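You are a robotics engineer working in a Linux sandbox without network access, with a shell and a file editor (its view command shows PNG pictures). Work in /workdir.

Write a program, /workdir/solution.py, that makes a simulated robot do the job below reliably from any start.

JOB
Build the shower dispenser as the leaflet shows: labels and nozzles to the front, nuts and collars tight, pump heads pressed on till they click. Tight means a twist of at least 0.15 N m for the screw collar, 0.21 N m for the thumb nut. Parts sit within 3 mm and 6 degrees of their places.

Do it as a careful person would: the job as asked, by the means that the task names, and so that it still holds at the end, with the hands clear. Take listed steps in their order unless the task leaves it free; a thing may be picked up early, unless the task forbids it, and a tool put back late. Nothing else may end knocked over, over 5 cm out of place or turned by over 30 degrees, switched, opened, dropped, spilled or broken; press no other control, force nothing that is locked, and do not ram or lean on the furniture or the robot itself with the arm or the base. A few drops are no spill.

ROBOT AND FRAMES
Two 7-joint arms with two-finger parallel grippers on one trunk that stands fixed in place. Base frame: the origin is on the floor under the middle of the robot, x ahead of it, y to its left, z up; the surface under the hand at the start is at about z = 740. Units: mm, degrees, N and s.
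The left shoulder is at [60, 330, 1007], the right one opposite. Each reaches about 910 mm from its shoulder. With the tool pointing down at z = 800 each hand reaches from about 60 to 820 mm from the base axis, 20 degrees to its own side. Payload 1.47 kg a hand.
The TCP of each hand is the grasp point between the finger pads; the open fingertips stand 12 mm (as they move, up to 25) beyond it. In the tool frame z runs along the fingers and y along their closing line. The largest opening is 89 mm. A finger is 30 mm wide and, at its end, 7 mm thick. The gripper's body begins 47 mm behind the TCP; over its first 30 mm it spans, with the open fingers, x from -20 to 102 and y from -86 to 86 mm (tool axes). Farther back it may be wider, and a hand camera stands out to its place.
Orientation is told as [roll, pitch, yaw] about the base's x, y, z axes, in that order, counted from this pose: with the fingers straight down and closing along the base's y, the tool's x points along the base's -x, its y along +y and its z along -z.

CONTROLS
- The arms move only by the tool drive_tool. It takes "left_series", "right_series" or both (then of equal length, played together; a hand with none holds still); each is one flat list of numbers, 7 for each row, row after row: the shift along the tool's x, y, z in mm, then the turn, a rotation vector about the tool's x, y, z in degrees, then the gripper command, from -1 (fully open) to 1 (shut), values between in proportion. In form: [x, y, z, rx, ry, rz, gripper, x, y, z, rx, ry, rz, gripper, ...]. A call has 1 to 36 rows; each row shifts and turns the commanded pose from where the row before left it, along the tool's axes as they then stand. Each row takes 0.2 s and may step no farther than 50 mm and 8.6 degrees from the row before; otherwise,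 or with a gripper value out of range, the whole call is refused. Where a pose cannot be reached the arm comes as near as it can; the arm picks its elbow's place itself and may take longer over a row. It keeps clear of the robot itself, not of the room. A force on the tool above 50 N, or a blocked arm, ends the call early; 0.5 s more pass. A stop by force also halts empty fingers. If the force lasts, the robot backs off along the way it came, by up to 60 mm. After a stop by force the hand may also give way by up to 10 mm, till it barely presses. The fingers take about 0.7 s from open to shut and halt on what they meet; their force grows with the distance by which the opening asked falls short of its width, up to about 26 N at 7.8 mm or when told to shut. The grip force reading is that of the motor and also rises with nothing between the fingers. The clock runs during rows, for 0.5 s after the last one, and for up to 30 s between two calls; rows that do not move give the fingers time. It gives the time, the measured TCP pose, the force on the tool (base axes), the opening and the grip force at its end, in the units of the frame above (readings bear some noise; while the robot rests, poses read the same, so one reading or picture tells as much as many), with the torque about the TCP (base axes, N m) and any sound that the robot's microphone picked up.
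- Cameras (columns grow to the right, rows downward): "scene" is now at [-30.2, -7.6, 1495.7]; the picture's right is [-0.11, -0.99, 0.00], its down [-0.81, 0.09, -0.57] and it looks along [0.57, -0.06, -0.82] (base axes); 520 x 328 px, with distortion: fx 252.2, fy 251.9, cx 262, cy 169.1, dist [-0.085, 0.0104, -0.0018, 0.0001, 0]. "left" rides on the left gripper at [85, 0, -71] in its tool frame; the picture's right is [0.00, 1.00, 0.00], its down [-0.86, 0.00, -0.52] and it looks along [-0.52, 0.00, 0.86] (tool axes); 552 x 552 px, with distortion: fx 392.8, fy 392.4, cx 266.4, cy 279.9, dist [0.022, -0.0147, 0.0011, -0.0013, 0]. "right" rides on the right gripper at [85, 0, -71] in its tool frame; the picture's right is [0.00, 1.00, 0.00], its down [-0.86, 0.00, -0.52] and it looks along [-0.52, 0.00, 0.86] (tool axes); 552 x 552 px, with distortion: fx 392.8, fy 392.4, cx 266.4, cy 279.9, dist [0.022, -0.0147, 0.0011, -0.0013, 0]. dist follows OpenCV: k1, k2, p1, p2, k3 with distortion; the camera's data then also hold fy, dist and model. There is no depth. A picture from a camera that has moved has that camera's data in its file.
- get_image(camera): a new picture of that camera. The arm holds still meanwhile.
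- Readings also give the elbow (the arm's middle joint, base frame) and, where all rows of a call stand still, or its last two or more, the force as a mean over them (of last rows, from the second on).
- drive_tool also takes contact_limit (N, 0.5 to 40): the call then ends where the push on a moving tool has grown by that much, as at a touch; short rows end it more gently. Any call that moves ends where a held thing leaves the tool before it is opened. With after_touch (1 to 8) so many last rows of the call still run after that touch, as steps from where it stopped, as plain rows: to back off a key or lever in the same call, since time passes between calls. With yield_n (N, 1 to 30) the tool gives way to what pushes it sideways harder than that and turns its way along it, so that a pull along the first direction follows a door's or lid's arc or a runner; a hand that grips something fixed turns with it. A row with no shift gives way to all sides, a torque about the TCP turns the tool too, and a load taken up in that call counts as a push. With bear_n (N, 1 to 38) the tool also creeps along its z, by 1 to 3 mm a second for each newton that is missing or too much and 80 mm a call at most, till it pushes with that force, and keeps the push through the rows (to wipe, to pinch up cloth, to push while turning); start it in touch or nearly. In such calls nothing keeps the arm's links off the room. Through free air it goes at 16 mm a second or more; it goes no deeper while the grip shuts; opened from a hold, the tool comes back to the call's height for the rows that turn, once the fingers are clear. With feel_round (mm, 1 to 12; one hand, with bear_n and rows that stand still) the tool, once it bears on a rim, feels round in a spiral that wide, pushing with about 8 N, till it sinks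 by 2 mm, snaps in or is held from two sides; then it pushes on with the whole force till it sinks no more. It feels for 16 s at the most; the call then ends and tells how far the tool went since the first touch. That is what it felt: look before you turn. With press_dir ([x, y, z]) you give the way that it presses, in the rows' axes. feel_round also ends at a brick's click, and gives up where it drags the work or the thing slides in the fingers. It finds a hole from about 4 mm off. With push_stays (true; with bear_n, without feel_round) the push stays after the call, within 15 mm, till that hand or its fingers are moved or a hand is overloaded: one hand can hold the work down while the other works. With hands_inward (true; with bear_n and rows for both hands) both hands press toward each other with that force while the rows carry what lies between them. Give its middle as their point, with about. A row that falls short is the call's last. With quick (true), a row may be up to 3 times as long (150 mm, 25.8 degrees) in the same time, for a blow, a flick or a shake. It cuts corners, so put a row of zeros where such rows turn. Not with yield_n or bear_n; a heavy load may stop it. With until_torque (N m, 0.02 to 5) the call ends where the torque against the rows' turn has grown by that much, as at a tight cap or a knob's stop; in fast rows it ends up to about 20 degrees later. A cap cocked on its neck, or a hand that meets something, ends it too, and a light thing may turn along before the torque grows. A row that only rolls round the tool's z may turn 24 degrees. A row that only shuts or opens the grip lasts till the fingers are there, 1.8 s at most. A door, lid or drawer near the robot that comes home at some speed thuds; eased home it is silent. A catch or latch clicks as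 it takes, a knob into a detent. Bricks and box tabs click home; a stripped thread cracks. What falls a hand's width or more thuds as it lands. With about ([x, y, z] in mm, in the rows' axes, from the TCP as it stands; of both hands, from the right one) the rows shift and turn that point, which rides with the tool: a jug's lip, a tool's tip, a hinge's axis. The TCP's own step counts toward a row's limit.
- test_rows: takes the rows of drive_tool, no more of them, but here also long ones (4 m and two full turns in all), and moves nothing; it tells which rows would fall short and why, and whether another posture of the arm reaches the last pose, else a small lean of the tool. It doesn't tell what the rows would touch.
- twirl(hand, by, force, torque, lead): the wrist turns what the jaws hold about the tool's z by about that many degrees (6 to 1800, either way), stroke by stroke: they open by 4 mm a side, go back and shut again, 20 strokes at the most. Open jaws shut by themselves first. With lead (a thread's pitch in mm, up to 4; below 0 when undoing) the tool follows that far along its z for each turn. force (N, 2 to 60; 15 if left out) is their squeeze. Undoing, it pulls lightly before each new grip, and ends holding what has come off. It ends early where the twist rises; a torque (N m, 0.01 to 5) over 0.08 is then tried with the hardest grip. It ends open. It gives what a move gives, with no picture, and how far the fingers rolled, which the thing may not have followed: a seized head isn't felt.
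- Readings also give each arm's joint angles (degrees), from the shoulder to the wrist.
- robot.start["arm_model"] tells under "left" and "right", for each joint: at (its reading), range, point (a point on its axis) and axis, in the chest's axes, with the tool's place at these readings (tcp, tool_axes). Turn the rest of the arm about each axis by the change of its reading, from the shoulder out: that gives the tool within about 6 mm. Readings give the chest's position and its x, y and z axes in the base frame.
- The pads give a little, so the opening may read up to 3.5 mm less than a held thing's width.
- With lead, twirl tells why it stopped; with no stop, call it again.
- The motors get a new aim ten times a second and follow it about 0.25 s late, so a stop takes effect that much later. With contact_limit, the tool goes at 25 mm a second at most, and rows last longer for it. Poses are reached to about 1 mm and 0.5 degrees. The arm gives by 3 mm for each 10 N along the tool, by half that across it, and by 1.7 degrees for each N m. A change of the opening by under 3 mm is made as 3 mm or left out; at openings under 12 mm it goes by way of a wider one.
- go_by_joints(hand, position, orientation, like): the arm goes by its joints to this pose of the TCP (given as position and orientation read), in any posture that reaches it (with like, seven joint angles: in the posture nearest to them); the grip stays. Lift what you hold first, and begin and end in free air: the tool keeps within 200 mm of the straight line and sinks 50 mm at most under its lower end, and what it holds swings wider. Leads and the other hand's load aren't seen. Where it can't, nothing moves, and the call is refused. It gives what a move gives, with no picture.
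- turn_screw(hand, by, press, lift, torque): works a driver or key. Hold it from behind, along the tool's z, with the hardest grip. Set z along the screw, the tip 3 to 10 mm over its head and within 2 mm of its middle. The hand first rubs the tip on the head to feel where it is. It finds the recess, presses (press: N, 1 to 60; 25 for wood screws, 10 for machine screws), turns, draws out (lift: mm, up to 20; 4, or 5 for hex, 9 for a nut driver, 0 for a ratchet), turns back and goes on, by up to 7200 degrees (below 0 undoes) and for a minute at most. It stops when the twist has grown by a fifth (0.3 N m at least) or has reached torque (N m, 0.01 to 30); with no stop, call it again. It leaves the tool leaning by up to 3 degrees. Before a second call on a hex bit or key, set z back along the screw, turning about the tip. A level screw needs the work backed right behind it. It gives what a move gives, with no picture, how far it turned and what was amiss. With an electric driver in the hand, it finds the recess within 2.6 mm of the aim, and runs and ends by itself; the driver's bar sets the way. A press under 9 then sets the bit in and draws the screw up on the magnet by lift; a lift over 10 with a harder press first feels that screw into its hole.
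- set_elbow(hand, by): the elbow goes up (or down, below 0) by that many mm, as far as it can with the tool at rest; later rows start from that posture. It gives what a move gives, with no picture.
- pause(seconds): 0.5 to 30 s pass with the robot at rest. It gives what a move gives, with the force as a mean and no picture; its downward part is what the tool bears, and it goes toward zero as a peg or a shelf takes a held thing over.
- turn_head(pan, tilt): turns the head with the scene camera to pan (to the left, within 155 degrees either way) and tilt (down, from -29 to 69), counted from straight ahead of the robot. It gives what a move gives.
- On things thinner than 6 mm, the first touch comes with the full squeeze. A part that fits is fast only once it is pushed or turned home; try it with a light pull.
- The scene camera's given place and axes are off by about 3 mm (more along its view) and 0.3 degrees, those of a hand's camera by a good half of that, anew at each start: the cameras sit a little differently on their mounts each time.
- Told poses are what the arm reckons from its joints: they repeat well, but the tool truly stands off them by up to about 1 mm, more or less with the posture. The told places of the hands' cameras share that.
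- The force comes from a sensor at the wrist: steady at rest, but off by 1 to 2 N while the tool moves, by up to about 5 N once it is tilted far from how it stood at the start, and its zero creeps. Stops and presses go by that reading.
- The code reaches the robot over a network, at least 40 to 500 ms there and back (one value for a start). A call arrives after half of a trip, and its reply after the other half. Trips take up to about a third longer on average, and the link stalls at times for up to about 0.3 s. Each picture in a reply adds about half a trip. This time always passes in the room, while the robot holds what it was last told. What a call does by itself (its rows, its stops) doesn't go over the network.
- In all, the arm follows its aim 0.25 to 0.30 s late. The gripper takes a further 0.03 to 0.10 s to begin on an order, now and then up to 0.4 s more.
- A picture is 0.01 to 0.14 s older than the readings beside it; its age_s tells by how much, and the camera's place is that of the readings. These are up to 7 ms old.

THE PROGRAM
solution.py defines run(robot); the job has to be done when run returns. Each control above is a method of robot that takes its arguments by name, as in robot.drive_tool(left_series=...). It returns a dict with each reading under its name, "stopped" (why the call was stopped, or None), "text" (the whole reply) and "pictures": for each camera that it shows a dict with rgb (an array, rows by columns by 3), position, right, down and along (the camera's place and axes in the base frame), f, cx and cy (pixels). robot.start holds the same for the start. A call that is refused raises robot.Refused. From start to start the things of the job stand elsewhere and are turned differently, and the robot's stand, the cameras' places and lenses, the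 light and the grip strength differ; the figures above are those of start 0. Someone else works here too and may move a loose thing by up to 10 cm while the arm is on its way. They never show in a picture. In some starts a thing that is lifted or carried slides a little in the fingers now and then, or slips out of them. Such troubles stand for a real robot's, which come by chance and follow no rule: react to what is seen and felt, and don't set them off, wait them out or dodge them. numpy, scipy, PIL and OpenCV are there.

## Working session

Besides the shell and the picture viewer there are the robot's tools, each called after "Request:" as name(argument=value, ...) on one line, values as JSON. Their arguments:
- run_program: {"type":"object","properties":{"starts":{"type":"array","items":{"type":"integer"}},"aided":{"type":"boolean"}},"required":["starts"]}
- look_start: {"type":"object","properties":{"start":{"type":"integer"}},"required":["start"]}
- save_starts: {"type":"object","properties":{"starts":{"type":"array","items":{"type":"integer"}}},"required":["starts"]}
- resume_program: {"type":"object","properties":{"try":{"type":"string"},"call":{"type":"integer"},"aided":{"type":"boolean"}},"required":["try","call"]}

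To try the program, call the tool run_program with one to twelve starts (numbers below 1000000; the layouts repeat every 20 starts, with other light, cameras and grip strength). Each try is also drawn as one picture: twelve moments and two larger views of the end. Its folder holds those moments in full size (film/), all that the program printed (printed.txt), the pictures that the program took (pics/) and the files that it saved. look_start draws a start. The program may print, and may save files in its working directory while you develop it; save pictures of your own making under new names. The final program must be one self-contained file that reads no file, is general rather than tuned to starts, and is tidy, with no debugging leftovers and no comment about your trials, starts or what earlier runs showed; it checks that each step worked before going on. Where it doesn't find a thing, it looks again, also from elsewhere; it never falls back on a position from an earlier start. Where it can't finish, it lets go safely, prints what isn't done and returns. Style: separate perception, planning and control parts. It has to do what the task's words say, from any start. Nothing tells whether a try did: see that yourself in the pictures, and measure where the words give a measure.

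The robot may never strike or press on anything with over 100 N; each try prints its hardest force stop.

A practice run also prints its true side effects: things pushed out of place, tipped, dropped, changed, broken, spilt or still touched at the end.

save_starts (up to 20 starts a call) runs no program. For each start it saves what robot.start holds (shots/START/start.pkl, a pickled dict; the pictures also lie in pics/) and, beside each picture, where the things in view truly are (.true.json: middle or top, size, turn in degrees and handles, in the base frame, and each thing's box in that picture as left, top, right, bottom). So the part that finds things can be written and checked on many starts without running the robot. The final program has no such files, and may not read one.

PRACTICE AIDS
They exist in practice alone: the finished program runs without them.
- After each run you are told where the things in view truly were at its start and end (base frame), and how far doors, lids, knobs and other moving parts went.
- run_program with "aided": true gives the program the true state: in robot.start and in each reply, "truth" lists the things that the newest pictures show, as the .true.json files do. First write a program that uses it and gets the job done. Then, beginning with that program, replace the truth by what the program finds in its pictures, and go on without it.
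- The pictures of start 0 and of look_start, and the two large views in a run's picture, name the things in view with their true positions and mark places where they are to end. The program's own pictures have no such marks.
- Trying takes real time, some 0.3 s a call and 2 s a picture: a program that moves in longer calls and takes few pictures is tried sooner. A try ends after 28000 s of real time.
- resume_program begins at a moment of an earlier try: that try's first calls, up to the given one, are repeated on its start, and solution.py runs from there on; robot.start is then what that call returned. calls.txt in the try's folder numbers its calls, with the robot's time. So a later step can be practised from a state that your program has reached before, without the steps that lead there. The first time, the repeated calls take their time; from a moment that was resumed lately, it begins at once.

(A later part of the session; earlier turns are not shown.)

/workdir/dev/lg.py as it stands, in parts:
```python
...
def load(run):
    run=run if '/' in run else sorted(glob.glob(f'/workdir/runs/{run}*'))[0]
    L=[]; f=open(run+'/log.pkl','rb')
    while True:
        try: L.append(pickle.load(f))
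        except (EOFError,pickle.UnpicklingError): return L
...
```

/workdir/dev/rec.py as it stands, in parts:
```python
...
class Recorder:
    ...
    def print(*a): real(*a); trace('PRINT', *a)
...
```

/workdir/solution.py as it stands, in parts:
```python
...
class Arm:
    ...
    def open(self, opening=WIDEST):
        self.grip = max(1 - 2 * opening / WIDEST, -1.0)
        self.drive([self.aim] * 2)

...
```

Request:
run_program(starts=[79,80,81,82,83,84,85,86,87,88,89,90])

```text
start 79: the program ran to its end; ended at 2315 s after 1029 calls; force stops 0; side effects: none; picture: runs/043_start79/film.png
truly, at the start (base frame, mm): shampoo refill bottle middle [451.0, 368.0, 801.0], turned -154.0 degrees; pump insert middle [535.0, -439.0, 815.0], turned -111.0 degrees; shampoo tag middle [270.0, 141.0, 765.0], turned -94.0 degrees; conditioner refill bottle middle [459.0, 127.0, 801.0], turned -166.0 degrees; pump insert middle [586.0, -458.0, 815.0], turned -111.0 degrees; conditioner tag middle [277.0, 251.0, 765.0], turned -94.0 degrees; body wash refill bottle middle [600.0, 274.0, 801.0], turned 89.0 degrees; pump insert middle [637.0, -478.0, 815.0], turned -111.0 degrees; body wash tag middle [273.0, 196.0, 765.0], turned -94.0 degrees; locking bar middle [341.0, -102.0, 754.0], turned -95.0 degrees; screw collar middle [225.0, -250.0, 748.0], turned -130.0 degrees; pump head middle [474.0, -285.0, 749.0], turned -137.0 degrees; screw collar middle [305.0, -291.0, 748.0], turned -92.0 degrees; pump head middle [289.0, -355.0, 749.0], turned -154.0 degrees; screw collar middle [273.0, -492.0, 748.0], turned 35.0 degrees; pump head middle [399.0, -339.0, 749.0], turned -168.0 degrees
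truly, at the end (base frame, mm): shampoo refill bottle middle [472.0, -32.0, 807.0], turned -88.0 degrees; pump insert middle [472.0, -99.0, 838.0], turned -121.0 degrees; shampoo tag middle [424.0, -31.0, 766.0], turned -90.0 degrees; conditioner refill bottle middle [472.0, -100.0, 807.0], turned -90.0 degrees; pump insert middle [472.0, -169.0, 838.0], turned -120.0 degrees; conditioner tag middle [424.0, -101.0, 766.0], turned 90.0 degrees; body wash refill bottle middle [472.0, -168.0, 807.0], turned -90.0 degrees; pump insert middle [472.0, -32.0, 838.0], turned -120.0 degrees; body wash tag middle [425.0, -169.0, 766.0], turned 90.0 degrees; locking bar middle [472.0, -101.0, 849.0], turned -90.0 degrees; screw collar middle [472.0, -32.0, 865.0], turned 6.0 degrees; pump head middle [461.0, -169.0, 904.0], turned -90.0 degrees; screw collar middle [472.0, -100.0, 865.0], turned -95.0 degrees; pump head middle [461.0, -99.0, 903.0], turned -89.0 degrees; screw collar middle [472.0, -168.0, 865.0], turned 17.0 degrees; pump head middle [460.0, -32.0, 903.0], turned -90.0 degrees
The dispenser is built.

start 80: the program ran to its end; ended at 2372 s after 1120 calls; force stops 0; side effects: none; picture: runs/043_start80/film.png
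truly, at the start (base frame, mm): shampoo refill bottle middle [564.0, 248.0, 801.0], turned 118.0 degrees; pump insert middle [480.0, -484.0, 815.0], turned -68.0 degrees; shampoo tag middle [385.0, 242.0, 765.0], turned -70.0 degrees; conditioner refill bottle middle [544.0, 386.0, 801.0], turned -34.0 degrees; pump insert middle [531.0, -463.0, 815.0], turned -68.0 degrees; conditioner tag middle [348.0, 345.0, 765.0], turned -70.0 degrees; body wash refill bottle middle [616.0, 148.0, 801.0], turned -172.0 degrees; pump insert middle [582.0, -443.0, 815.0], turned -68.0 degrees; body wash tag middle [367.0, 293.0, 765.0], turned -70.0 degrees; locking bar middle [369.0, -5.0, 754.0], turned -102.0 degrees; screw collar middle [456.0, -172.0, 748.0], turned -98.0 degrees; pump head middle [541.0, -263.0, 749.0], turned -34.0 degrees; screw collar middle [346.0, -274.0, 748.0], turned -59.0 degrees; pump head middle [496.0, -355.0, 749.0], turned 66.0 degrees; screw collar middle [420.0, -341.0, 748.0], turned 122.0 degrees; pump head middle [349.0, -195.0, 749.0], turned -23.0 degrees
truly, at the end (base frame, mm): shampoo refill bottle middle [572.0, 18.0, 807.0], turned -91.0 degrees; shampoo tag middle [523.0, 17.0, 766.0], turned 90.0 degrees; conditioner refill bottle middle [572.0, -50.0, 807.0], turned -89.0 degrees; pump insert middle [573.0, -50.0, 838.0], turned -75.0 degrees; conditioner tag middle [524.0, -50.0, 766.0], turned 90.0 degrees; body wash refill bottle middle [572.0, -118.0, 807.0], turned -89.0 degrees; pump insert middle [572.0, -118.0, 838.0], turned -89.0 degrees; body wash tag middle [525.0, -118.0, 766.0], turned 90.0 degrees; locking bar middle [572.0, -50.0, 849.0], turned -90.0 degrees; screw collar middle [572.0, 18.0, 865.0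], turned -110.0 degrees; pump head middle [561.0, 18.0, 903.0], turned -90.0 degrees; screw collar middle [572.0, -118.0, 865.0], turned -94.0 degrees; pump head middle [561.0, -117.0, 903.0], turned -91.0 degrees; screw collar middle [572.0, -50.0, 865.0], turned 133.0 degrees; pump head middle [562.0, -50.0, 903.0], turned -90.0 degrees; thumb nut middle [572.0, -172.0, 859.0], turned -65.0 degrees
Trouble: the screw collar is no longer where it was.
The dispenser is built.

start 81: the program ran to its end; ended at 6136 s after 2732 calls; force stops 0; side effects: none; picture: runs/043_start81/film.png
truly, at the start (base frame, mm): shampoo refill bottle middle [370.0, 71.0, 801.0], turned 177.0 degrees; pump insert middle [502.0, -443.0, 815.0], turned -97.0 degrees; shampoo tag middle [428.0, 247.0, 765.0], turned -122.0 degrees; conditioner refill bottle middle [637.0, 128.0, 801.0], turned 123.0 degrees; pump insert middle [556.0, -449.0, 815.0], turned -97.0 degrees; conditioner tag middle [485.0, 341.0, 765.0], turned -122.0 degrees; body wash refill bottle middle [593.0, 265.0, 801.0], turned 173.0 degrees; pump insert middle [611.0, -455.0, 815.0], turned -97.0 degrees; body wash tag middle [456.0, 294.0, 765.0], turned -122.0 degrees; locking bar middle [480.0, 38.0, 754.0], turned -89.0 degrees; screw collar middle [415.0, -137.0, 748.0], turned -92.0 degrees; pump head middle [709.0, -177.0, 749.0], turned -35.0 degrees; screw collar middle [439.0, -249.0, 748.0], turned -104.0 degrees; pump head middle [619.0, -316.0, 749.0], turned -89.0 degrees; screw collar middle [501.0, -362.0, 748.0], turned -134.0 degrees; pump head middle [596.0, -227.0, 749.0], turned -41.0 degrees
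truly, at the end (base frame, mm): shampoo refill bottle middle [622.0, 18.0, 807.0], turned -89.0 degrees; pump insert middle [622.0, 18.0, 838.0], turned -105.0 degrees; shampoo tag middle [428.0, 247.0, 765.0], turned -122.0 degrees; conditioner refill bottle middle [622.0, -50.0, 807.0], turned -88.0 degrees; pump insert middle [622.0, -50.0, 838.0], turned -103.0 degrees; conditioner tag middle [485.0, 341.0, 765.0], turned -122.0 degrees; body wash refill bottle middle [622.0, -119.0, 807.0], turned -89.0 degrees; pump insert middle [622.0, -118.0, 838.0], turned -31.0 degrees; body wash tag middle [456.0, 294.0, 765.0], turned -122.0 degrees; locking bar middle [622.0, -51.0, 849.0], turned 90.0 degrees; screw collar middle [622.0, 18.0, 865.0], turned -106.0 degrees; screw collar middle [622.0, -50.0, 865.0], turned -104.0 degrees; pump head middle [610.0, -50.0, 903.0], turned -90.0 degrees; screw collar middle [622.0, -119.0, 865.0], turned -74.0 degrees; pump head middle [611.0, 18.0, 903.0], turned -90.0 degrees; thumb nut middle [622.0, -172.0, 859.0], turned -175.0 degrees
Trouble: the right arm stopped in row 29 (right hand): the held thing left the tool; the commanded pose is now the measured one.
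Trouble: the right arm stopped in row 25 (right hand): the held thing left the tool; the commanded pose is now the measured one.
Trouble: the pump head is no longer where it was.
Trouble: no pump head is to be found.
Trouble: no pump head is to be found.
Trouble: there is no way to take the pump head to its place.
Trouble: there is no way to take the pump head to its place.
Trouble: there is no way to take the pump head to its place.
Trouble: no pump head is to be found.
Trouble: no pump head is to be found.
Trouble: no pump head is to be found.
Not done: head of the blue bottle, orange tag, green tag, blue tag.

start 82: the program ran to its end; ended at 2406 s after 1098 calls; force stops 0; side effects: none; picture: runs/043_start82/film.png
truly, at the start (base frame, mm): shampoo refill bottle middle [555.0, 188.0, 801.0], turned -9.0 degrees; pump insert middle [570.0, -495.0, 815.0], turned -55.0 degrees; shampoo tag middle [340.0, 213.0, 765.0], turned -80.0 degrees; conditioner refill bottle middle [594.0, 277.0, 801.0], turned 11.0 degrees; pump insert middle [615.0, -463.0, 815.0], turned -55.0 degrees; conditioner tag middle [322.0, 321.0, 765.0], turned -80.0 degrees; body wash refill bottle middle [456.0, 283.0, 801.0], turned -32.0 degrees; body wash tag middle [331.0, 267.0, 765.0], turned -80.0 degrees; locking bar middle [346.0, -8.0, 754.0], turned -99.0 degrees; screw collar middle [358.0, -241.0, 748.0], turned 82.0 degrees; pump head middle [596.0, -261.0, 749.0], turned -73.0 degrees; screw collar middle [331.0, -329.0, 748.0], turned -114.0 degrees; pump head middle [580.0, -357.0, 749.0], turned -52.0 degrees; screw collar middle [440.0, -348.0, 748.0], turned -60.0 degrees; pump head middle [478.0, -252.0, 749.0], turned -40.0 degrees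; thumb nut middle [437.0, 189.0, 747.0], turned 62.0 degrees
truly, at the end (base frame, mm): shampoo refill bottle middle [572.0, 18.0, 807.0], turned -89.0 degrees; pump insert middle [572.0, 18.0, 838.0], turned -59.0 degrees; shampoo tag middle [525.0, 17.0, 766.0], turned 90.0 degrees; conditioner refill bottle middle [572.0, -50.0, 807.0], turned -91.0 degrees; pump insert middle [572.0, -118.0, 838.0], turned -74.0 degrees; conditioner tag middle [524.0, -51.0, 766.0], turned 90.0 degrees; body wash refill bottle middle [572.0, -118.0, 807.0], turned -89.0 degrees; pump insert middle [572.0, -50.0, 838.0], turned -75.0 degrees; body wash tag middle [523.0, -119.0, 766.0], turned 90.0 degrees; locking bar middle [572.0, -51.0, 849.0], turned -90.0 degrees; screw collar middle [572.0, 18.0, 865.0], turned 79.0 degrees; pump head middle [561.0, -118.0, 903.0], turned -90.0 degrees; screw collar middle [572.0, -118.0, 865.0], turned -152.0 degrees; pump head middle [561.0, 18.0, 903.0], turned -89.0 degrees; screw collar middle [572.0, -50.0, 865.0], turned -103.0 degrees; pump head middle [561.0, -51.0, 903.0], turned -90.0 degrees
Trouble: the screw collar is no longer where it was.
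The dispenser is built.

start 83: the program ran to its end; ended at 2404 s after 1120 calls; force stops 0; side effects: none; picture: runs/043_start83/film.png
truly, at the start (base frame, mm): shampoo refill bottle middle [429.0, 221.0, 801.0], turned 151.0 degrees; pump insert middle [533.0, -379.0, 815.0], turned -118.0 degrees; shampoo tag middle [291.0, 301.0, 765.0], turned -102.0 degrees; conditioner refill bottle middle [490.0, 433.0, 801.0], turned -176.0 degrees; pump insert middle [582.0, -405.0, 815.0], turned -118.0 degrees; conditioner tag middle [314.0, 409.0, 765.0], turned -102.0 degrees; body wash refill bottle middle [562.0, 128.0, 801.0], turned -79.0 degrees; pump insert middle [630.0, -431.0, 815.0], turned -118.0 degrees; body wash tag middle [303.0, 355.0, 765.0], turned -102.0 degrees; locking bar middle [255.0, 50.0, 754.0], turned -83.0 degrees; screw collar middle [264.0, -155.0, 748.0], turned -108.0 degrees; pump head middle [570.0, -220.0, 749.0], turned -47.0 degrees; screw collar middle [271.0, -240.0, 748.0], turned -54.0 degrees; pump head middle [473.0, -232.0, 749.0], turned -137.0 degrees; screw collar middle [350.0, -282.0, 748.0], turned -55.0 degrees; pump head middle [468.0, -170.0, 749.0], turned -49.0 degrees
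truly, at the end (base frame, mm): shampoo refill bottle middle [472.0, 67.0, 807.0], turned -90.0 degrees; shampoo tag middle [424.0, 69.0, 766.0], turned 90.0 degrees; conditioner refill bottle middle [472.0, 0.0, 807.0], turned -89.0 degrees; pump insert middle [472.0, 0.0, 838.0], turned -134.0 degrees; conditioner tag middle [424.0, -1.0, 766.0], turned 90.0 degrees; body wash refill bottle middle [472.0, -68.0, 807.0], turned -89.0 degrees; pump insert middle [472.0, -68.0, 838.0], turned -135.0 degrees; body wash tag middle [425.0, -69.0, 766.0], turned 90.0 degrees; locking bar middle [472.0, 0.0, 849.0], turned 90.0 degrees; screw collar middle [472.0, -68.0, 865.0], turned -125.0 degrees; pump head middle [461.0, 0.0, 903.0], turned -90.0 degrees; screw collar middle [472.0, 67.0, 865.0], turned -63.0 degrees; pump head middle [460.0, 67.0, 903.0], turned -90.0 degrees; screw collar middle [472.0, 0.0, 865.0], turned -60.0 degrees; pump head middle [461.0, -68.0, 903.0], turned -90.0 degrees; thumb nut middle [472.0, -122.0, 859.0], turned 175.0 degrees
Trouble: the left arm stopped in row 11 (left hand): the held thing left the tool; the commanded pose is now the measured one.
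The dispenser is built.

start 84: the program ran to its end; ended at 2223 s after 1075 calls; force stops 0; side effects: none; picture: runs/043_start84/film.png
truly, at the start (base frame, mm): shampoo refill bottle middle [375.0, 534.0, 801.0], turned -5.0 degrees; pump insert middle [405.0, -307.0, 815.0], turned -111.0 degrees; shampoo tag middle [251.0, 386.0, 765.0], turned -113.0 degrees; conditioner refill bottle middle [473.0, 442.0, 801.0], turned -167.0 degrees; pump insert middle [456.0, -326.0, 815.0], turned -111.0 degrees; conditioner tag middle [294.0, 487.0, 765.0], turned -113.0 degrees; body wash refill bottle middle [435.0, 293.0, 801.0], turned -180.0 degrees; pump insert middle [508.0, -346.0, 815.0], turned -111.0 degrees; body wash tag middle [273.0, 436.0, 765.0], turned -113.0 degrees; locking bar middle [275.0, 175.0, 754.0], turned -82.0 degrees; screw collar middle [377.0, 27.0, 748.0], turned -99.0 degrees; pump head middle [492.0, -171.0, 749.0], turned -49.0 degrees; screw collar middle [338.0, -233.0, 748.0], turned -116.0 degrees; pump head middle [413.0, -161.0, 749.0], turned -91.0 degrees; screw collar middle [266.0, -261.0, 748.0], turned 121.0 degrees; pump head middle [334.0, -48.0, 749.0], turned -8.0 degrees
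truly, at the end (base frame, mm): shampoo refill bottle middle [472.0, 168.0, 807.0], turned -89.0 degrees; shampoo tag middle [424.0, 169.0, 766.0], turned 90.0 degrees; conditioner refill bottle middle [472.0, 100.0, 807.0], turned -89.0 degrees; pump insert middle [472.0, 100.0, 838.0], turned -87.0 degrees; conditioner tag middle [424.0, 101.0, 766.0], turned 90.0 degrees; body wash refill bottle middle [472.0, 32.0, 807.0], turned -90.0 degrees; pump insert middle [473.0, 32.0, 838.0], turned -135.0 degrees; body wash tag middle [424.0, 32.0, 766.0], turned 90.0 degrees; locking bar middle [472.0, 99.0, 849.0], turned 90.0 degrees; screw collar middle [472.0, 100.0, 865.0], turned -114.0 degrees; pump head middle [461.0, 100.0, 903.0], turned -90.0 degrees; screw collar middle [472.0, 32.0, 865.0], turned -100.0 degrees; pump head middle [460.0, 168.0, 903.0], turned -90.0 degrees; screw collar middle [472.0, 168.0, 865.0], turned 109.0 degrees; pump head middle [461.0, 32.0, 903.0], turned -90.0 degrees; thumb nut middle [472.0, -22.0, 859.0], turned -2.0 degrees
Trouble: the left arm stopped in row 5 (left hand): the held thing left the tool; the commanded pose is now the measured one.
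The dispenser is built.

start 85: the program ran to its end; ended at 2494 s after 1015 calls; force stops 0; side effects: none; picture: runs/043_start85/film.png
truly, at the start (base frame, mm): shampoo refill bottle middle [590.0, 240.0, 801.0], turned 63.0 degrees; pump insert middle [444.0, -358.0, 815.0], turned -88.0 degrees; shampoo tag middle [434.0, 425.0, 765.0], turned -123.0 degrees; conditioner refill bottle middle [656.0, 55.0, 801.0], turned -7.0 degrees; pump insert middle [499.0, -356.0, 815.0], turned -88.0 degrees; conditioner tag middle [495.0, 517.0, 765.0], turned -123.0 degrees; body wash refill bottle middle [631.0, 333.0, 801.0], turned 49.0 degrees; pump insert middle [554.0, -354.0, 815.0], turned -88.0 degrees; body wash tag middle [464.0, 471.0, 765.0], turned -123.0 degrees; locking bar middle [389.0, 91.0, 754.0], turned -78.0 degrees; screw collar middle [418.0, -249.0, 748.0], turned -122.0 degrees; pump head middle [572.0, -110.0, 749.0], turned -87.0 degrees; screw collar middle [355.0, -199.0, 748.0], turned -87.0 degrees; pump head middle [545.0, -203.0, 749.0], turned -153.0 degrees; screw collar middle [315.0, -275.0, 748.0], turned -86.0 degrees; pump head middle [447.0, -177.0, 749.0], turned -14.0 degrees
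truly, at the end (base frame, mm): shampoo refill bottle middle [572.0, 118.0, 807.0], turned -88.0 degrees; pump insert middle [572.0, 50.0, 838.0], turned -104.0 degrees; shampoo tag middle [524.0, 119.0, 766.0], turned -90.0 degrees; conditioner refill bottle middle [572.0, 50.0, 807.0], turned -89.0 degrees; pump insert middle [572.0, -18.0, 838.0], turned -104.0 degrees; conditioner tag middle [524.0, 50.0, 766.0], turned -90.0 degrees; body wash refill bottle middle [572.0, -18.0, 807.0], turned -88.0 degrees; body wash tag middle [525.0, -18.0, 766.0], turned -90.0 degrees; locking bar middle [572.0, 49.0, 849.0], turned 90.0 degrees; screw collar middle [572.0, 50.0, 865.0], turned -126.0 degrees; pump head middle [561.0, -18.0, 903.0], turned -90.0 degrees; screw collar middle [572.0, 118.0, 865.0], turned -100.0 degrees; pump head middle [561.0, 50.0, 903.0], turned -89.0 degrees; screw collar middle [572.0, -18.0, 865.0], turned -90.0 degrees; pump head middle [561.0, 118.0, 903.0], turned -90.0 degrees; thumb nut middle [572.0, -72.0, 859.0], turned -32.0 degrees
The dispenser is built.

start 86: the program ran to its end; ended at 2394 s after 1164 calls; force stops 0; side effects: none; picture: runs/043_start86/film.png
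truly, at the start (base frame, mm): shampoo refill bottle middle [725.0, 302.0, 801.0], turned -34.0 degrees; pump insert middle [499.0, -317.0, 815.0], turned -115.0 degrees; shampoo tag middle [429.0, 355.0, 765.0], turned -66.0 degrees; conditioner refill bottle middle [543.0, 403.0, 801.0], turned 53.0 degrees; pump insert middle [549.0, -340.0, 815.0], turned -115.0 degrees; conditioner tag middle [384.0, 456.0, 765.0], turned -66.0 degrees; body wash refill bottle middle [696.0, 161.0, 801.0], turned -23.0 degrees; pump insert middle [598.0, -364.0, 815.0], turned -115.0 degrees; body wash tag middle [407.0, 405.0, 765.0], turned -66.0 degrees; locking bar middle [433.0, 116.0, 754.0], turned -98.0 degrees; screw collar middle [384.0, -146.0, 748.0], turned -70.0 degrees; pump head middle [637.0, -131.0, 749.0], turned -40.0 degrees; screw collar middle [507.0, -201.0, 748.0], turned -86.0 degrees; pump head middle [579.0, -204.0, 749.0], turned 154.0 degrees; screw collar middle [392.0, -250.0, 748.0], turned -129.0 degrees; pump head middle [466.0, -81.0, 749.0], turned -172.0 degrees
truly, at the end (base frame, mm): shampoo refill bottle middle [622.0, 118.0, 807.0], turned -89.0 degrees; pump insert middle [622.0, 50.0, 838.0], turned -134.0 degrees; shampoo tag middle [574.0, 119.0, 766.0], turned 90.0 degrees; conditioner refill bottle middle [622.0, 50.0, 807.0], turned -88.0 degrees; pump insert middle [622.0, -18.0, 838.0], turned -133.0 degrees; conditioner tag middle [574.0, 50.0, 766.0], turned 90.0 degrees; body wash refill bottle middle [622.0, -18.0, 807.0], turned -88.0 degrees; body wash tag middle [574.0, -18.0, 766.0], turned 90.0 degrees; locking bar middle [622.0, 49.0, 849.0], turned -90.0 degrees; screw collar middle [622.0, 50.0, 865.0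], turned -79.0 degrees; pump head middle [610.0, 118.0, 903.0], turned -90.0 degrees; screw collar middle [622.0, -18.0, 865.0], turned -90.0 degrees; pump head middle [611.0, -18.0, 903.0], turned -89.0 degrees; screw collar middle [622.0, 118.0, 865.0], turned -144.0 degrees; pump head middle [611.0, 50.0, 903.0], turned -90.0 degrees; thumb nut middle [622.0, -72.0, 859.0], turned 79.0 degrees
Trouble: the screw collar is no longer where it was.
The dispenser is built.

start 87: the program ran to its end; ended at 3452 s after 1823 calls; force stops 0; side effects: none; picture: runs/043_start87/film.png
truly, at the start (base frame, mm): shampoo refill bottle middle [427.0, 484.0, 801.0], turned 98.0 degrees; pump insert middle [533.0, -339.0, 815.0], turned -81.0 degrees; shampoo tag middle [280.0, 346.0, 765.0], turned -103.0 degrees; conditioner refill bottle middle [414.0, 392.0, 801.0], turned -4.0 degrees; pump insert middle [587.0, -330.0, 815.0], turned -81.0 degrees; conditioner tag middle [304.0, 454.0, 765.0], turned -103.0 degrees; body wash refill bottle middle [549.0, 273.0, 801.0], turned -59.0 degrees; pump insert middle [642.0, -322.0, 815.0], turned -81.0 degrees; body wash tag middle [292.0, 400.0, 765.0], turned -103.0 degrees; locking bar middle [295.0, 91.0, 754.0], turned -89.0 degrees; screw collar middle [279.0, -137.0, 748.0], turned -92.0 degrees; pump head middle [469.0, -104.0, 749.0], turned -100.0 degrees; screw collar middle [356.0, -202.0, 748.0], turned -100.0 degrees; pump head middle [583.0, -165.0, 749.0], turned -159.0 degrees; screw collar middle [318.0, -332.0, 748.0], turned -72.0 degrees; pump head middle [365.0, -90.0, 749.0], turned -110.0 degrees
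truly, at the end (base frame, mm): shampoo refill bottle middle [522.0, 118.0, 807.0], turned -89.0 degrees; pump insert middle [522.0, 51.0, 838.0], turned -103.0 degrees; shampoo tag middle [473.0, 117.0, 766.0], turned 90.0 degrees; conditioner refill bottle middle [522.0, 50.0, 807.0], turned -88.0 degrees; pump insert middle [522.0, -18.0, 838.0], turned 155.0 degrees; conditioner tag middle [474.0, 49.0, 766.0], turned 90.0 degrees; body wash refill bottle middle [522.0, -18.0, 807.0], turned -90.0 degrees; body wash tag middle [474.0, -19.0, 766.0], turned 90.0 degrees; locking bar middle [521.0, 49.0, 849.0], turned 90.0 degrees; screw collar middle [522.0, 118.0, 865.0], turned -104.0 degrees; pump head middle [511.0, 50.0, 903.0], turned -89.0 degrees; screw collar middle [522.0, 50.0, 865.0], turned -115.0 degrees; pump head middle [511.0, -18.0, 903.0], turned -89.0 degrees; screw collar middle [522.0, -18.0, 865.0], turned -122.0 degrees; pump head middle [510.0, 118.0, 903.0], turned -90.0 degrees; thumb nut middle [522.0, -72.0, 859.0], turned -118.0 degrees
Trouble: the right arm stopped in row 6 (right hand): the held thing left the tool; the commanded pose is now the measured one.
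Trouble: the right arm stopped in row 17 (right hand): the held thing left the tool; the commanded pose is now the measured one.
Trouble: the green tag does not go in.
Trouble: the left arm stopped in row 20 (left hand): the held thing left the tool; the commanded pose is now the measured one.
The dispenser is built.

start 88: the program ran to its end; ended at 2676 s after 1212 calls; force stops 0; side effects: none; picture: runs/043_start88/film.png
truly, at the start (base frame, mm): shampoo refill bottle middle [544.0, 304.0, 801.0], turned -54.0 degrees; pump insert middle [555.0, -366.0, 815.0], turned -122.0 degrees; shampoo tag middle [381.0, 305.0, 765.0], turned -67.0 degrees; conditioner refill bottle middle [469.0, 397.0, 801.0], turned -127.0 degrees; pump insert middle [601.0, -395.0, 815.0], turned -122.0 degrees; conditioner tag middle [339.0, 406.0, 765.0], turned -67.0 degrees; body wash refill bottle middle [528.0, 554.0, 801.0], turned 53.0 degrees; pump insert middle [648.0, -423.0, 815.0], turned -122.0 degrees; body wash tag middle [360.0, 356.0, 765.0], turned -67.0 degrees; locking bar middle [387.0, 72.0, 754.0], turned -80.0 degrees; screw collar middle [337.0, -170.0, 748.0], turned -102.0 degrees; pump head middle [650.0, -136.0, 749.0], turned -94.0 degrees; screw collar middle [339.0, -275.0, 748.0], turned 90.0 degrees; pump head middle [575.0, -163.0, 749.0], turned -97.0 degrees; screw collar middle [419.0, -377.0, 748.0], turned -102.0 degrees; pump head middle [434.0, -237.0, 749.0], turned -13.0 degrees
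truly, at the end (base frame, mm): shampoo refill bottle middle [572.0, 68.0, 807.0], turned -88.0 degrees; pump insert middle [572.0, 0.0, 838.0], turned -147.0 degrees; shampoo tag middle [524.0, 68.0, 766.0], turned 90.0 degrees; conditioner refill bottle middle [572.0, 0.0, 807.0], turned -88.0 degrees; pump insert middle [572.0, -68.0, 838.0], turned -149.0 degrees; conditioner tag middle [524.0, 0.0, 766.0], turned 90.0 degrees; body wash refill bottle middle [572.0, -68.0, 807.0], turned -89.0 degrees; body wash tag middle [524.0, -68.0, 766.0], turned 90.0 degrees; locking bar middle [572.0, -1.0, 849.0], turned 90.0 degrees; screw collar middle [572.0, 68.0, 865.0], turned -121.0 degrees; pump head middle [561.0, -68.0, 903.0], turned -90.0 degrees; screw collar middle [572.0, -68.0, 865.0], turned 56.0 degrees; pump head middle [561.0, 68.0, 903.0], turned -90.0 degrees; screw collar middle [572.0, 0.0, 865.0], turned -136.0 degrees; pump head middle [561.0, 0.0, 903.0], turned -90.0 degrees; thumb nut middle [572.0, -122.0, 859.0], turned 45.0 degrees
Trouble: the screw collar is no longer where it was.
The dispenser is built.

start 89: the program ran to its end; ended at 2588 s after 1160 calls; force stops 0; side effects: none; picture: runs/043_start89/film.png
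truly, at the start (base frame, mm): shampoo refill bottle middle [673.0, 239.0, 801.0], turned 69.0 degrees; pump insert middle [478.0, -449.0, 815.0], turned -66.0 degrees; shampoo tag middle [371.0, 347.0, 765.0], turned -89.0 degrees; conditioner refill bottle middle [484.0, 430.0, 801.0], turned -165.0 degrees; pump insert middle [528.0, -427.0, 815.0], turned -66.0 degrees; conditioner tag middle [369.0, 457.0, 765.0], turned -89.0 degrees; body wash refill bottle middle [276.0, 65.0, 801.0], turned -3.0 degrees; pump insert middle [579.0, -405.0, 815.0], turned -66.0 degrees; body wash tag middle [370.0, 402.0, 765.0], turned -89.0 degrees; locking bar middle [398.0, 9.0, 754.0], turned -90.0 degrees; screw collar middle [349.0, -219.0, 748.0], turned -98.0 degrees; pump head middle [483.0, -186.0, 749.0], turned -66.0 degrees; screw collar middle [357.0, -339.0, 748.0], turned -101.0 degrees; pump head middle [567.0, -271.0, 749.0], turned -13.0 degrees; screw collar middle [272.0, -368.0, 748.0], turned -3.0 degrees; pump head middle [408.0, -226.0, 749.0], turned -53.0 degrees
truly, at the end (base frame, mm): shampoo refill bottle middle [522.0, 68.0, 807.0], turned -89.0 degrees; shampoo tag middle [474.0, 68.0, 766.0], turned 90.0 degrees; conditioner refill bottle middle [522.0, 0.0, 807.0], turned -89.0 degrees; pump insert middle [523.0, -68.0, 838.0], turned -89.0 degrees; conditioner tag middle [473.0, 0.0, 766.0], turned 90.0 degrees; body wash refill bottle middle [522.0, -68.0, 807.0], turned -88.0 degrees; pump insert middle [522.0, 0.0, 838.0], turned -91.0 degrees; body wash tag middle [475.0, -68.0, 766.0], turned 90.0 degrees; locking bar middle [521.0, -1.0, 849.0], turned -90.0 degrees; screw collar middle [522.0, 68.0, 865.0], turned -121.0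 degrees; pump head middle [511.0, -68.0, 903.0], turned -89.0 degrees; screw collar middle [522.0, 0.0, 865.0], turned -91.0 degrees; pump head middle [511.0, 0.0, 903.0], turned -90.0 degrees; screw collar middle [522.0, -68.0, 865.0], turned -34.0 degrees; pump head middle [511.0, 68.0, 903.0], turned -90.0 degrees; thumb nut middle [522.0, -122.0, 859.0], turned -104.0 degrees
Trouble: the screw collar is no longer where it was.
The dispenser is built.

start 90: the program ran to its end; ended at 2405 s after 1297 calls; force stops 0; side effects: none; picture: runs/043_start90/film.png
truly, at the start (base frame, mm): shampoo refill bottle middle [372.0, 273.0, 801.0], turned 62.0 degrees; pump insert middle [367.0, -378.0, 815.0], turned -80.0 degrees; shampoo tag middle [287.0, 301.0, 765.0], turned -84.0 degrees; conditioner refill bottle middle [454.0, 194.0, 801.0], turned 129.0 degrees; pump insert middle [421.0, -369.0, 815.0], turned -80.0 degrees; conditioner tag middle [275.0, 411.0, 765.0], turned -84.0 degrees; body wash refill bottle middle [441.0, 418.0, 801.0], turned -158.0 degrees; pump insert middle [475.0, -360.0, 815.0], turned -80.0 degrees; body wash tag middle [281.0, 356.0, 765.0], turned -84.0 degrees; locking bar middle [308.0, 83.0, 754.0], turned -88.0 degrees; screw collar middle [298.0, -173.0, 748.0], turned -88.0 degrees; pump head middle [546.0, -219.0, 749.0], turned -81.0 degrees; screw collar middle [270.0, -228.0, 748.0], turned -88.0 degrees; pump head middle [461.0, -208.0, 749.0], turned 116.0 degrees; screw collar middle [230.0, -281.0, 748.0], turned 83.0 degrees; pump head middle [242.0, -110.0, 749.0], turned -56.0 degrees
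truly, at the end (base frame, mm): shampoo refill bottle middle [472.0, 68.0, 807.0], turned -89.0 degrees; pump insert middle [472.0, 1.0, 838.0], turned -104.0 degrees; shampoo tag middle [424.0, 68.0, 766.0], turned 89.0 degrees; conditioner refill bottle middle [472.0, 0.0, 807.0], turned -90.0 degrees; conditioner tag middle [424.0, 0.0, 766.0], turned 90.0 degrees; body wash refill bottle middle [471.0, -68.0, 807.0], turned -90.0 degrees; pump insert middle [471.0, -68.0, 838.0], turned -105.0 degrees; body wash tag middle [424.0, -69.0, 766.0], turned 90.0 degrees; locking bar middle [472.0, 0.0, 849.0], turned 90.0 degrees; screw collar middle [471.0, -68.0, 865.0], turned -100.0 degrees; pump head middle [460.0, -68.0, 903.0], turned -90.0 degrees; screw collar middle [472.0, 0.0, 865.0], turned -94.0 degrees; pump head middle [460.0, 1.0, 903.0], turned -90.0 degrees; screw collar middle [472.0, 68.0, 865.0], turned 73.0 degrees; pump head middle [461.0, 67.0, 903.0], turned -90.0 degrees; thumb nut middle [472.0, -122.0, 859.0], turned -25.0 degrees
Trouble: the pump head is no longer where it was.
The dispenser is built.
```

```bash
cd /workdir; ls runs/043_start81 runs/043_start81/film; ls runs/043_start81/pics | wc -l; tail -3 runs/043_start81/calls.txt
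```

```text
runs/043_start81:
calls.txt
film
film.png
pics
printed.txt
solution.py

runs/043_start81/film:
00_0s.png
01_73s.png
02_243s.png
03_467s.png
04_932s.png
05_1484s.png
06_2069s.png
07_3164s.png
08_3714s.png
09_4333s.png
10_5328s.png
11_6136s.png
898
2730 6134.1 s drive_tool
2731 6135.1 s drive_tool
2732 6136.1 s go_by_joints
```

View /workdir/runs/043_start81/film.png

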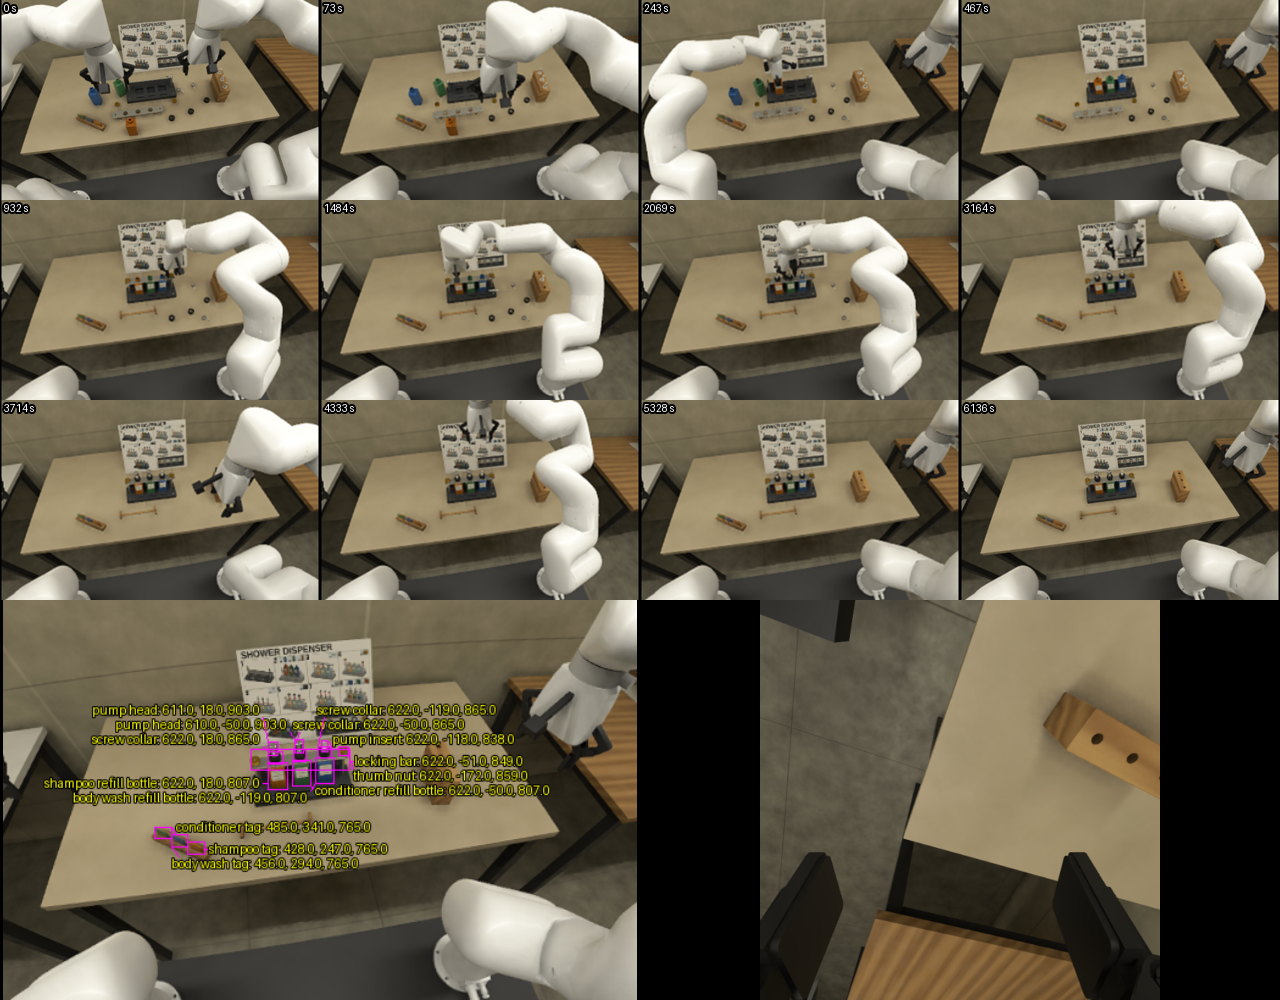

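```bash
cd /workdir; cmp solution.py dev/final_043.py && cmp solution.py runs/043_start90/solution.py && echo same; cat > /tmp/v.py <<'E'
import glob,json,cv2,numpy as np,os
def proj(j,p):
    d=np.array(p,float)-j['position']; z=d@j['along']
    return np.array([j['cx']+j['f']*(d@j['right'])/z, j['cy']+j['f']*(d@j['down'])/z]),z
def tile(ims,c):
    ims=ims+[np.zeros_like(ims[0])]*(-len(ims)%c)
    return np.vstack([np.hstack(ims[i:i+c]) for i in range(0,len(ims),c)])
ims=[]
for s in [79,80,82,83,84,85,86,87,88,89,90]:
    P=sorted(glob.glob(f'runs/043_start{s}/pics/*.png'),key=lambda p:int(os.path.basename(p).split('_')[0]))
    P=[p for p in P if 'scene' not in p]
    im=cv2.imread(P[-3])[::-1,::-1]; im=cv2.resize((255*(im/255.)**0.75).astype(np.uint8),(400,400)); cv2.putText(im,str(s),(5,20),0,0.7,(0,255,255),2); ims.append(im)
cv2.imwrite('v/a.png',tile(ims,4))
P=sorted(glob.glob('runs/043_start81/pics/*.png'),key=lambda p:int(os.path.basename(p).split('_')[0]))
out=[]
for p in P[-330:]:
    if 'scene' in p or not os.path.exists(p[:-4]+'.json'): continue
    j=json.load(open(p[:-4]+'.json')); j={k:(np.array(v) if isinstance(v,list) else v) for k,v in j.items()}
    if j['position'][0]>720:
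        px,z=proj(j,(690,-80,750))
        if z>0 and (px>60).all() and (px<490).all(): out.append((z,p,j['position']))
out.sort(key=lambda e:e[0]); keep=[]
for e in out:
    if all(np.linalg.norm(e[2]-k[2])>25 for k in keep): keep.append(e)
print([(k[1],k[2].round()) for k in keep[:6]])
cv2.imwrite('v/b.png',tile([cv2.imread(k[1]) for k in keep[:6]],3))
E
python /tmp/v.py
```

```text
same
[('runs/043_start81/pics/1338_right.png', array([ 736., -228.,  967.])), ('runs/043_start81/pics/1189_right.png', array([ 732.,  -39., 1014.])), ('runs/043_start81/pics/1601_right.png', array([ 768.,  -42., 1014.])), ('runs/043_start81/pics/1609_right.png', array([ 737., -204., 1015.]))]
```

View /workdir/v/a.png

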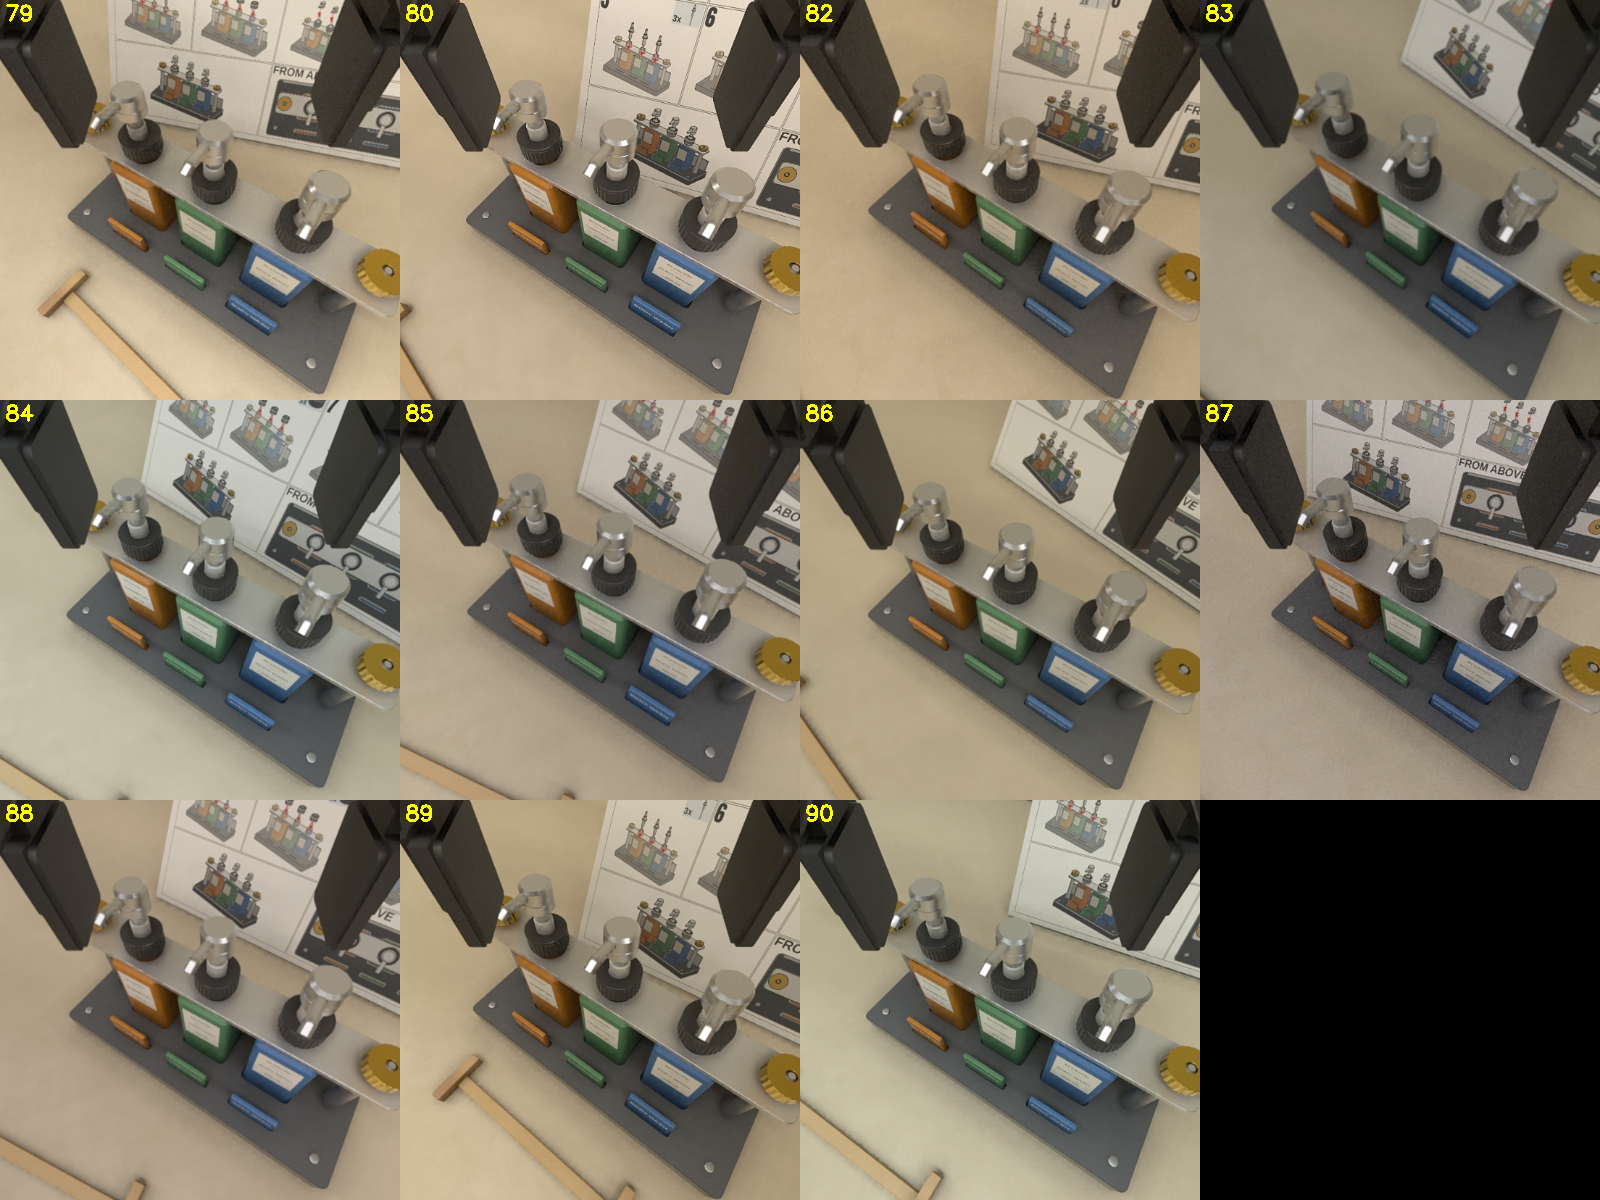

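View /workdir/v/b.png

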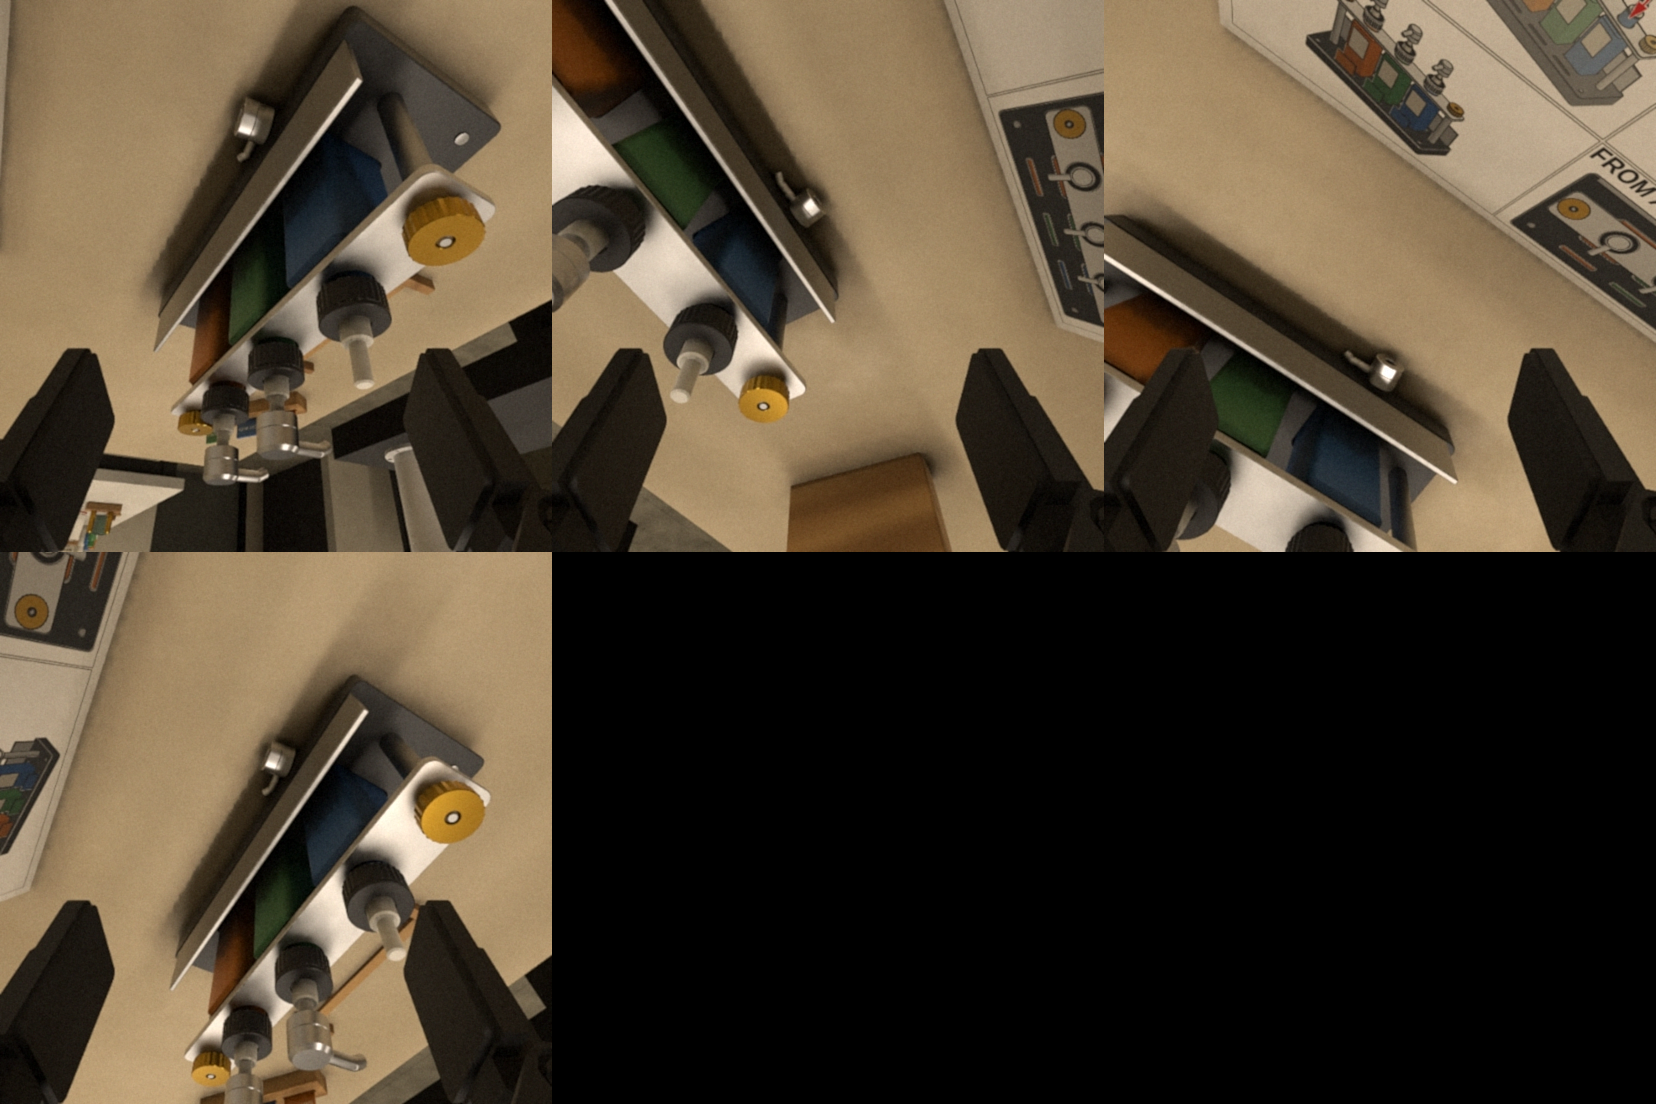

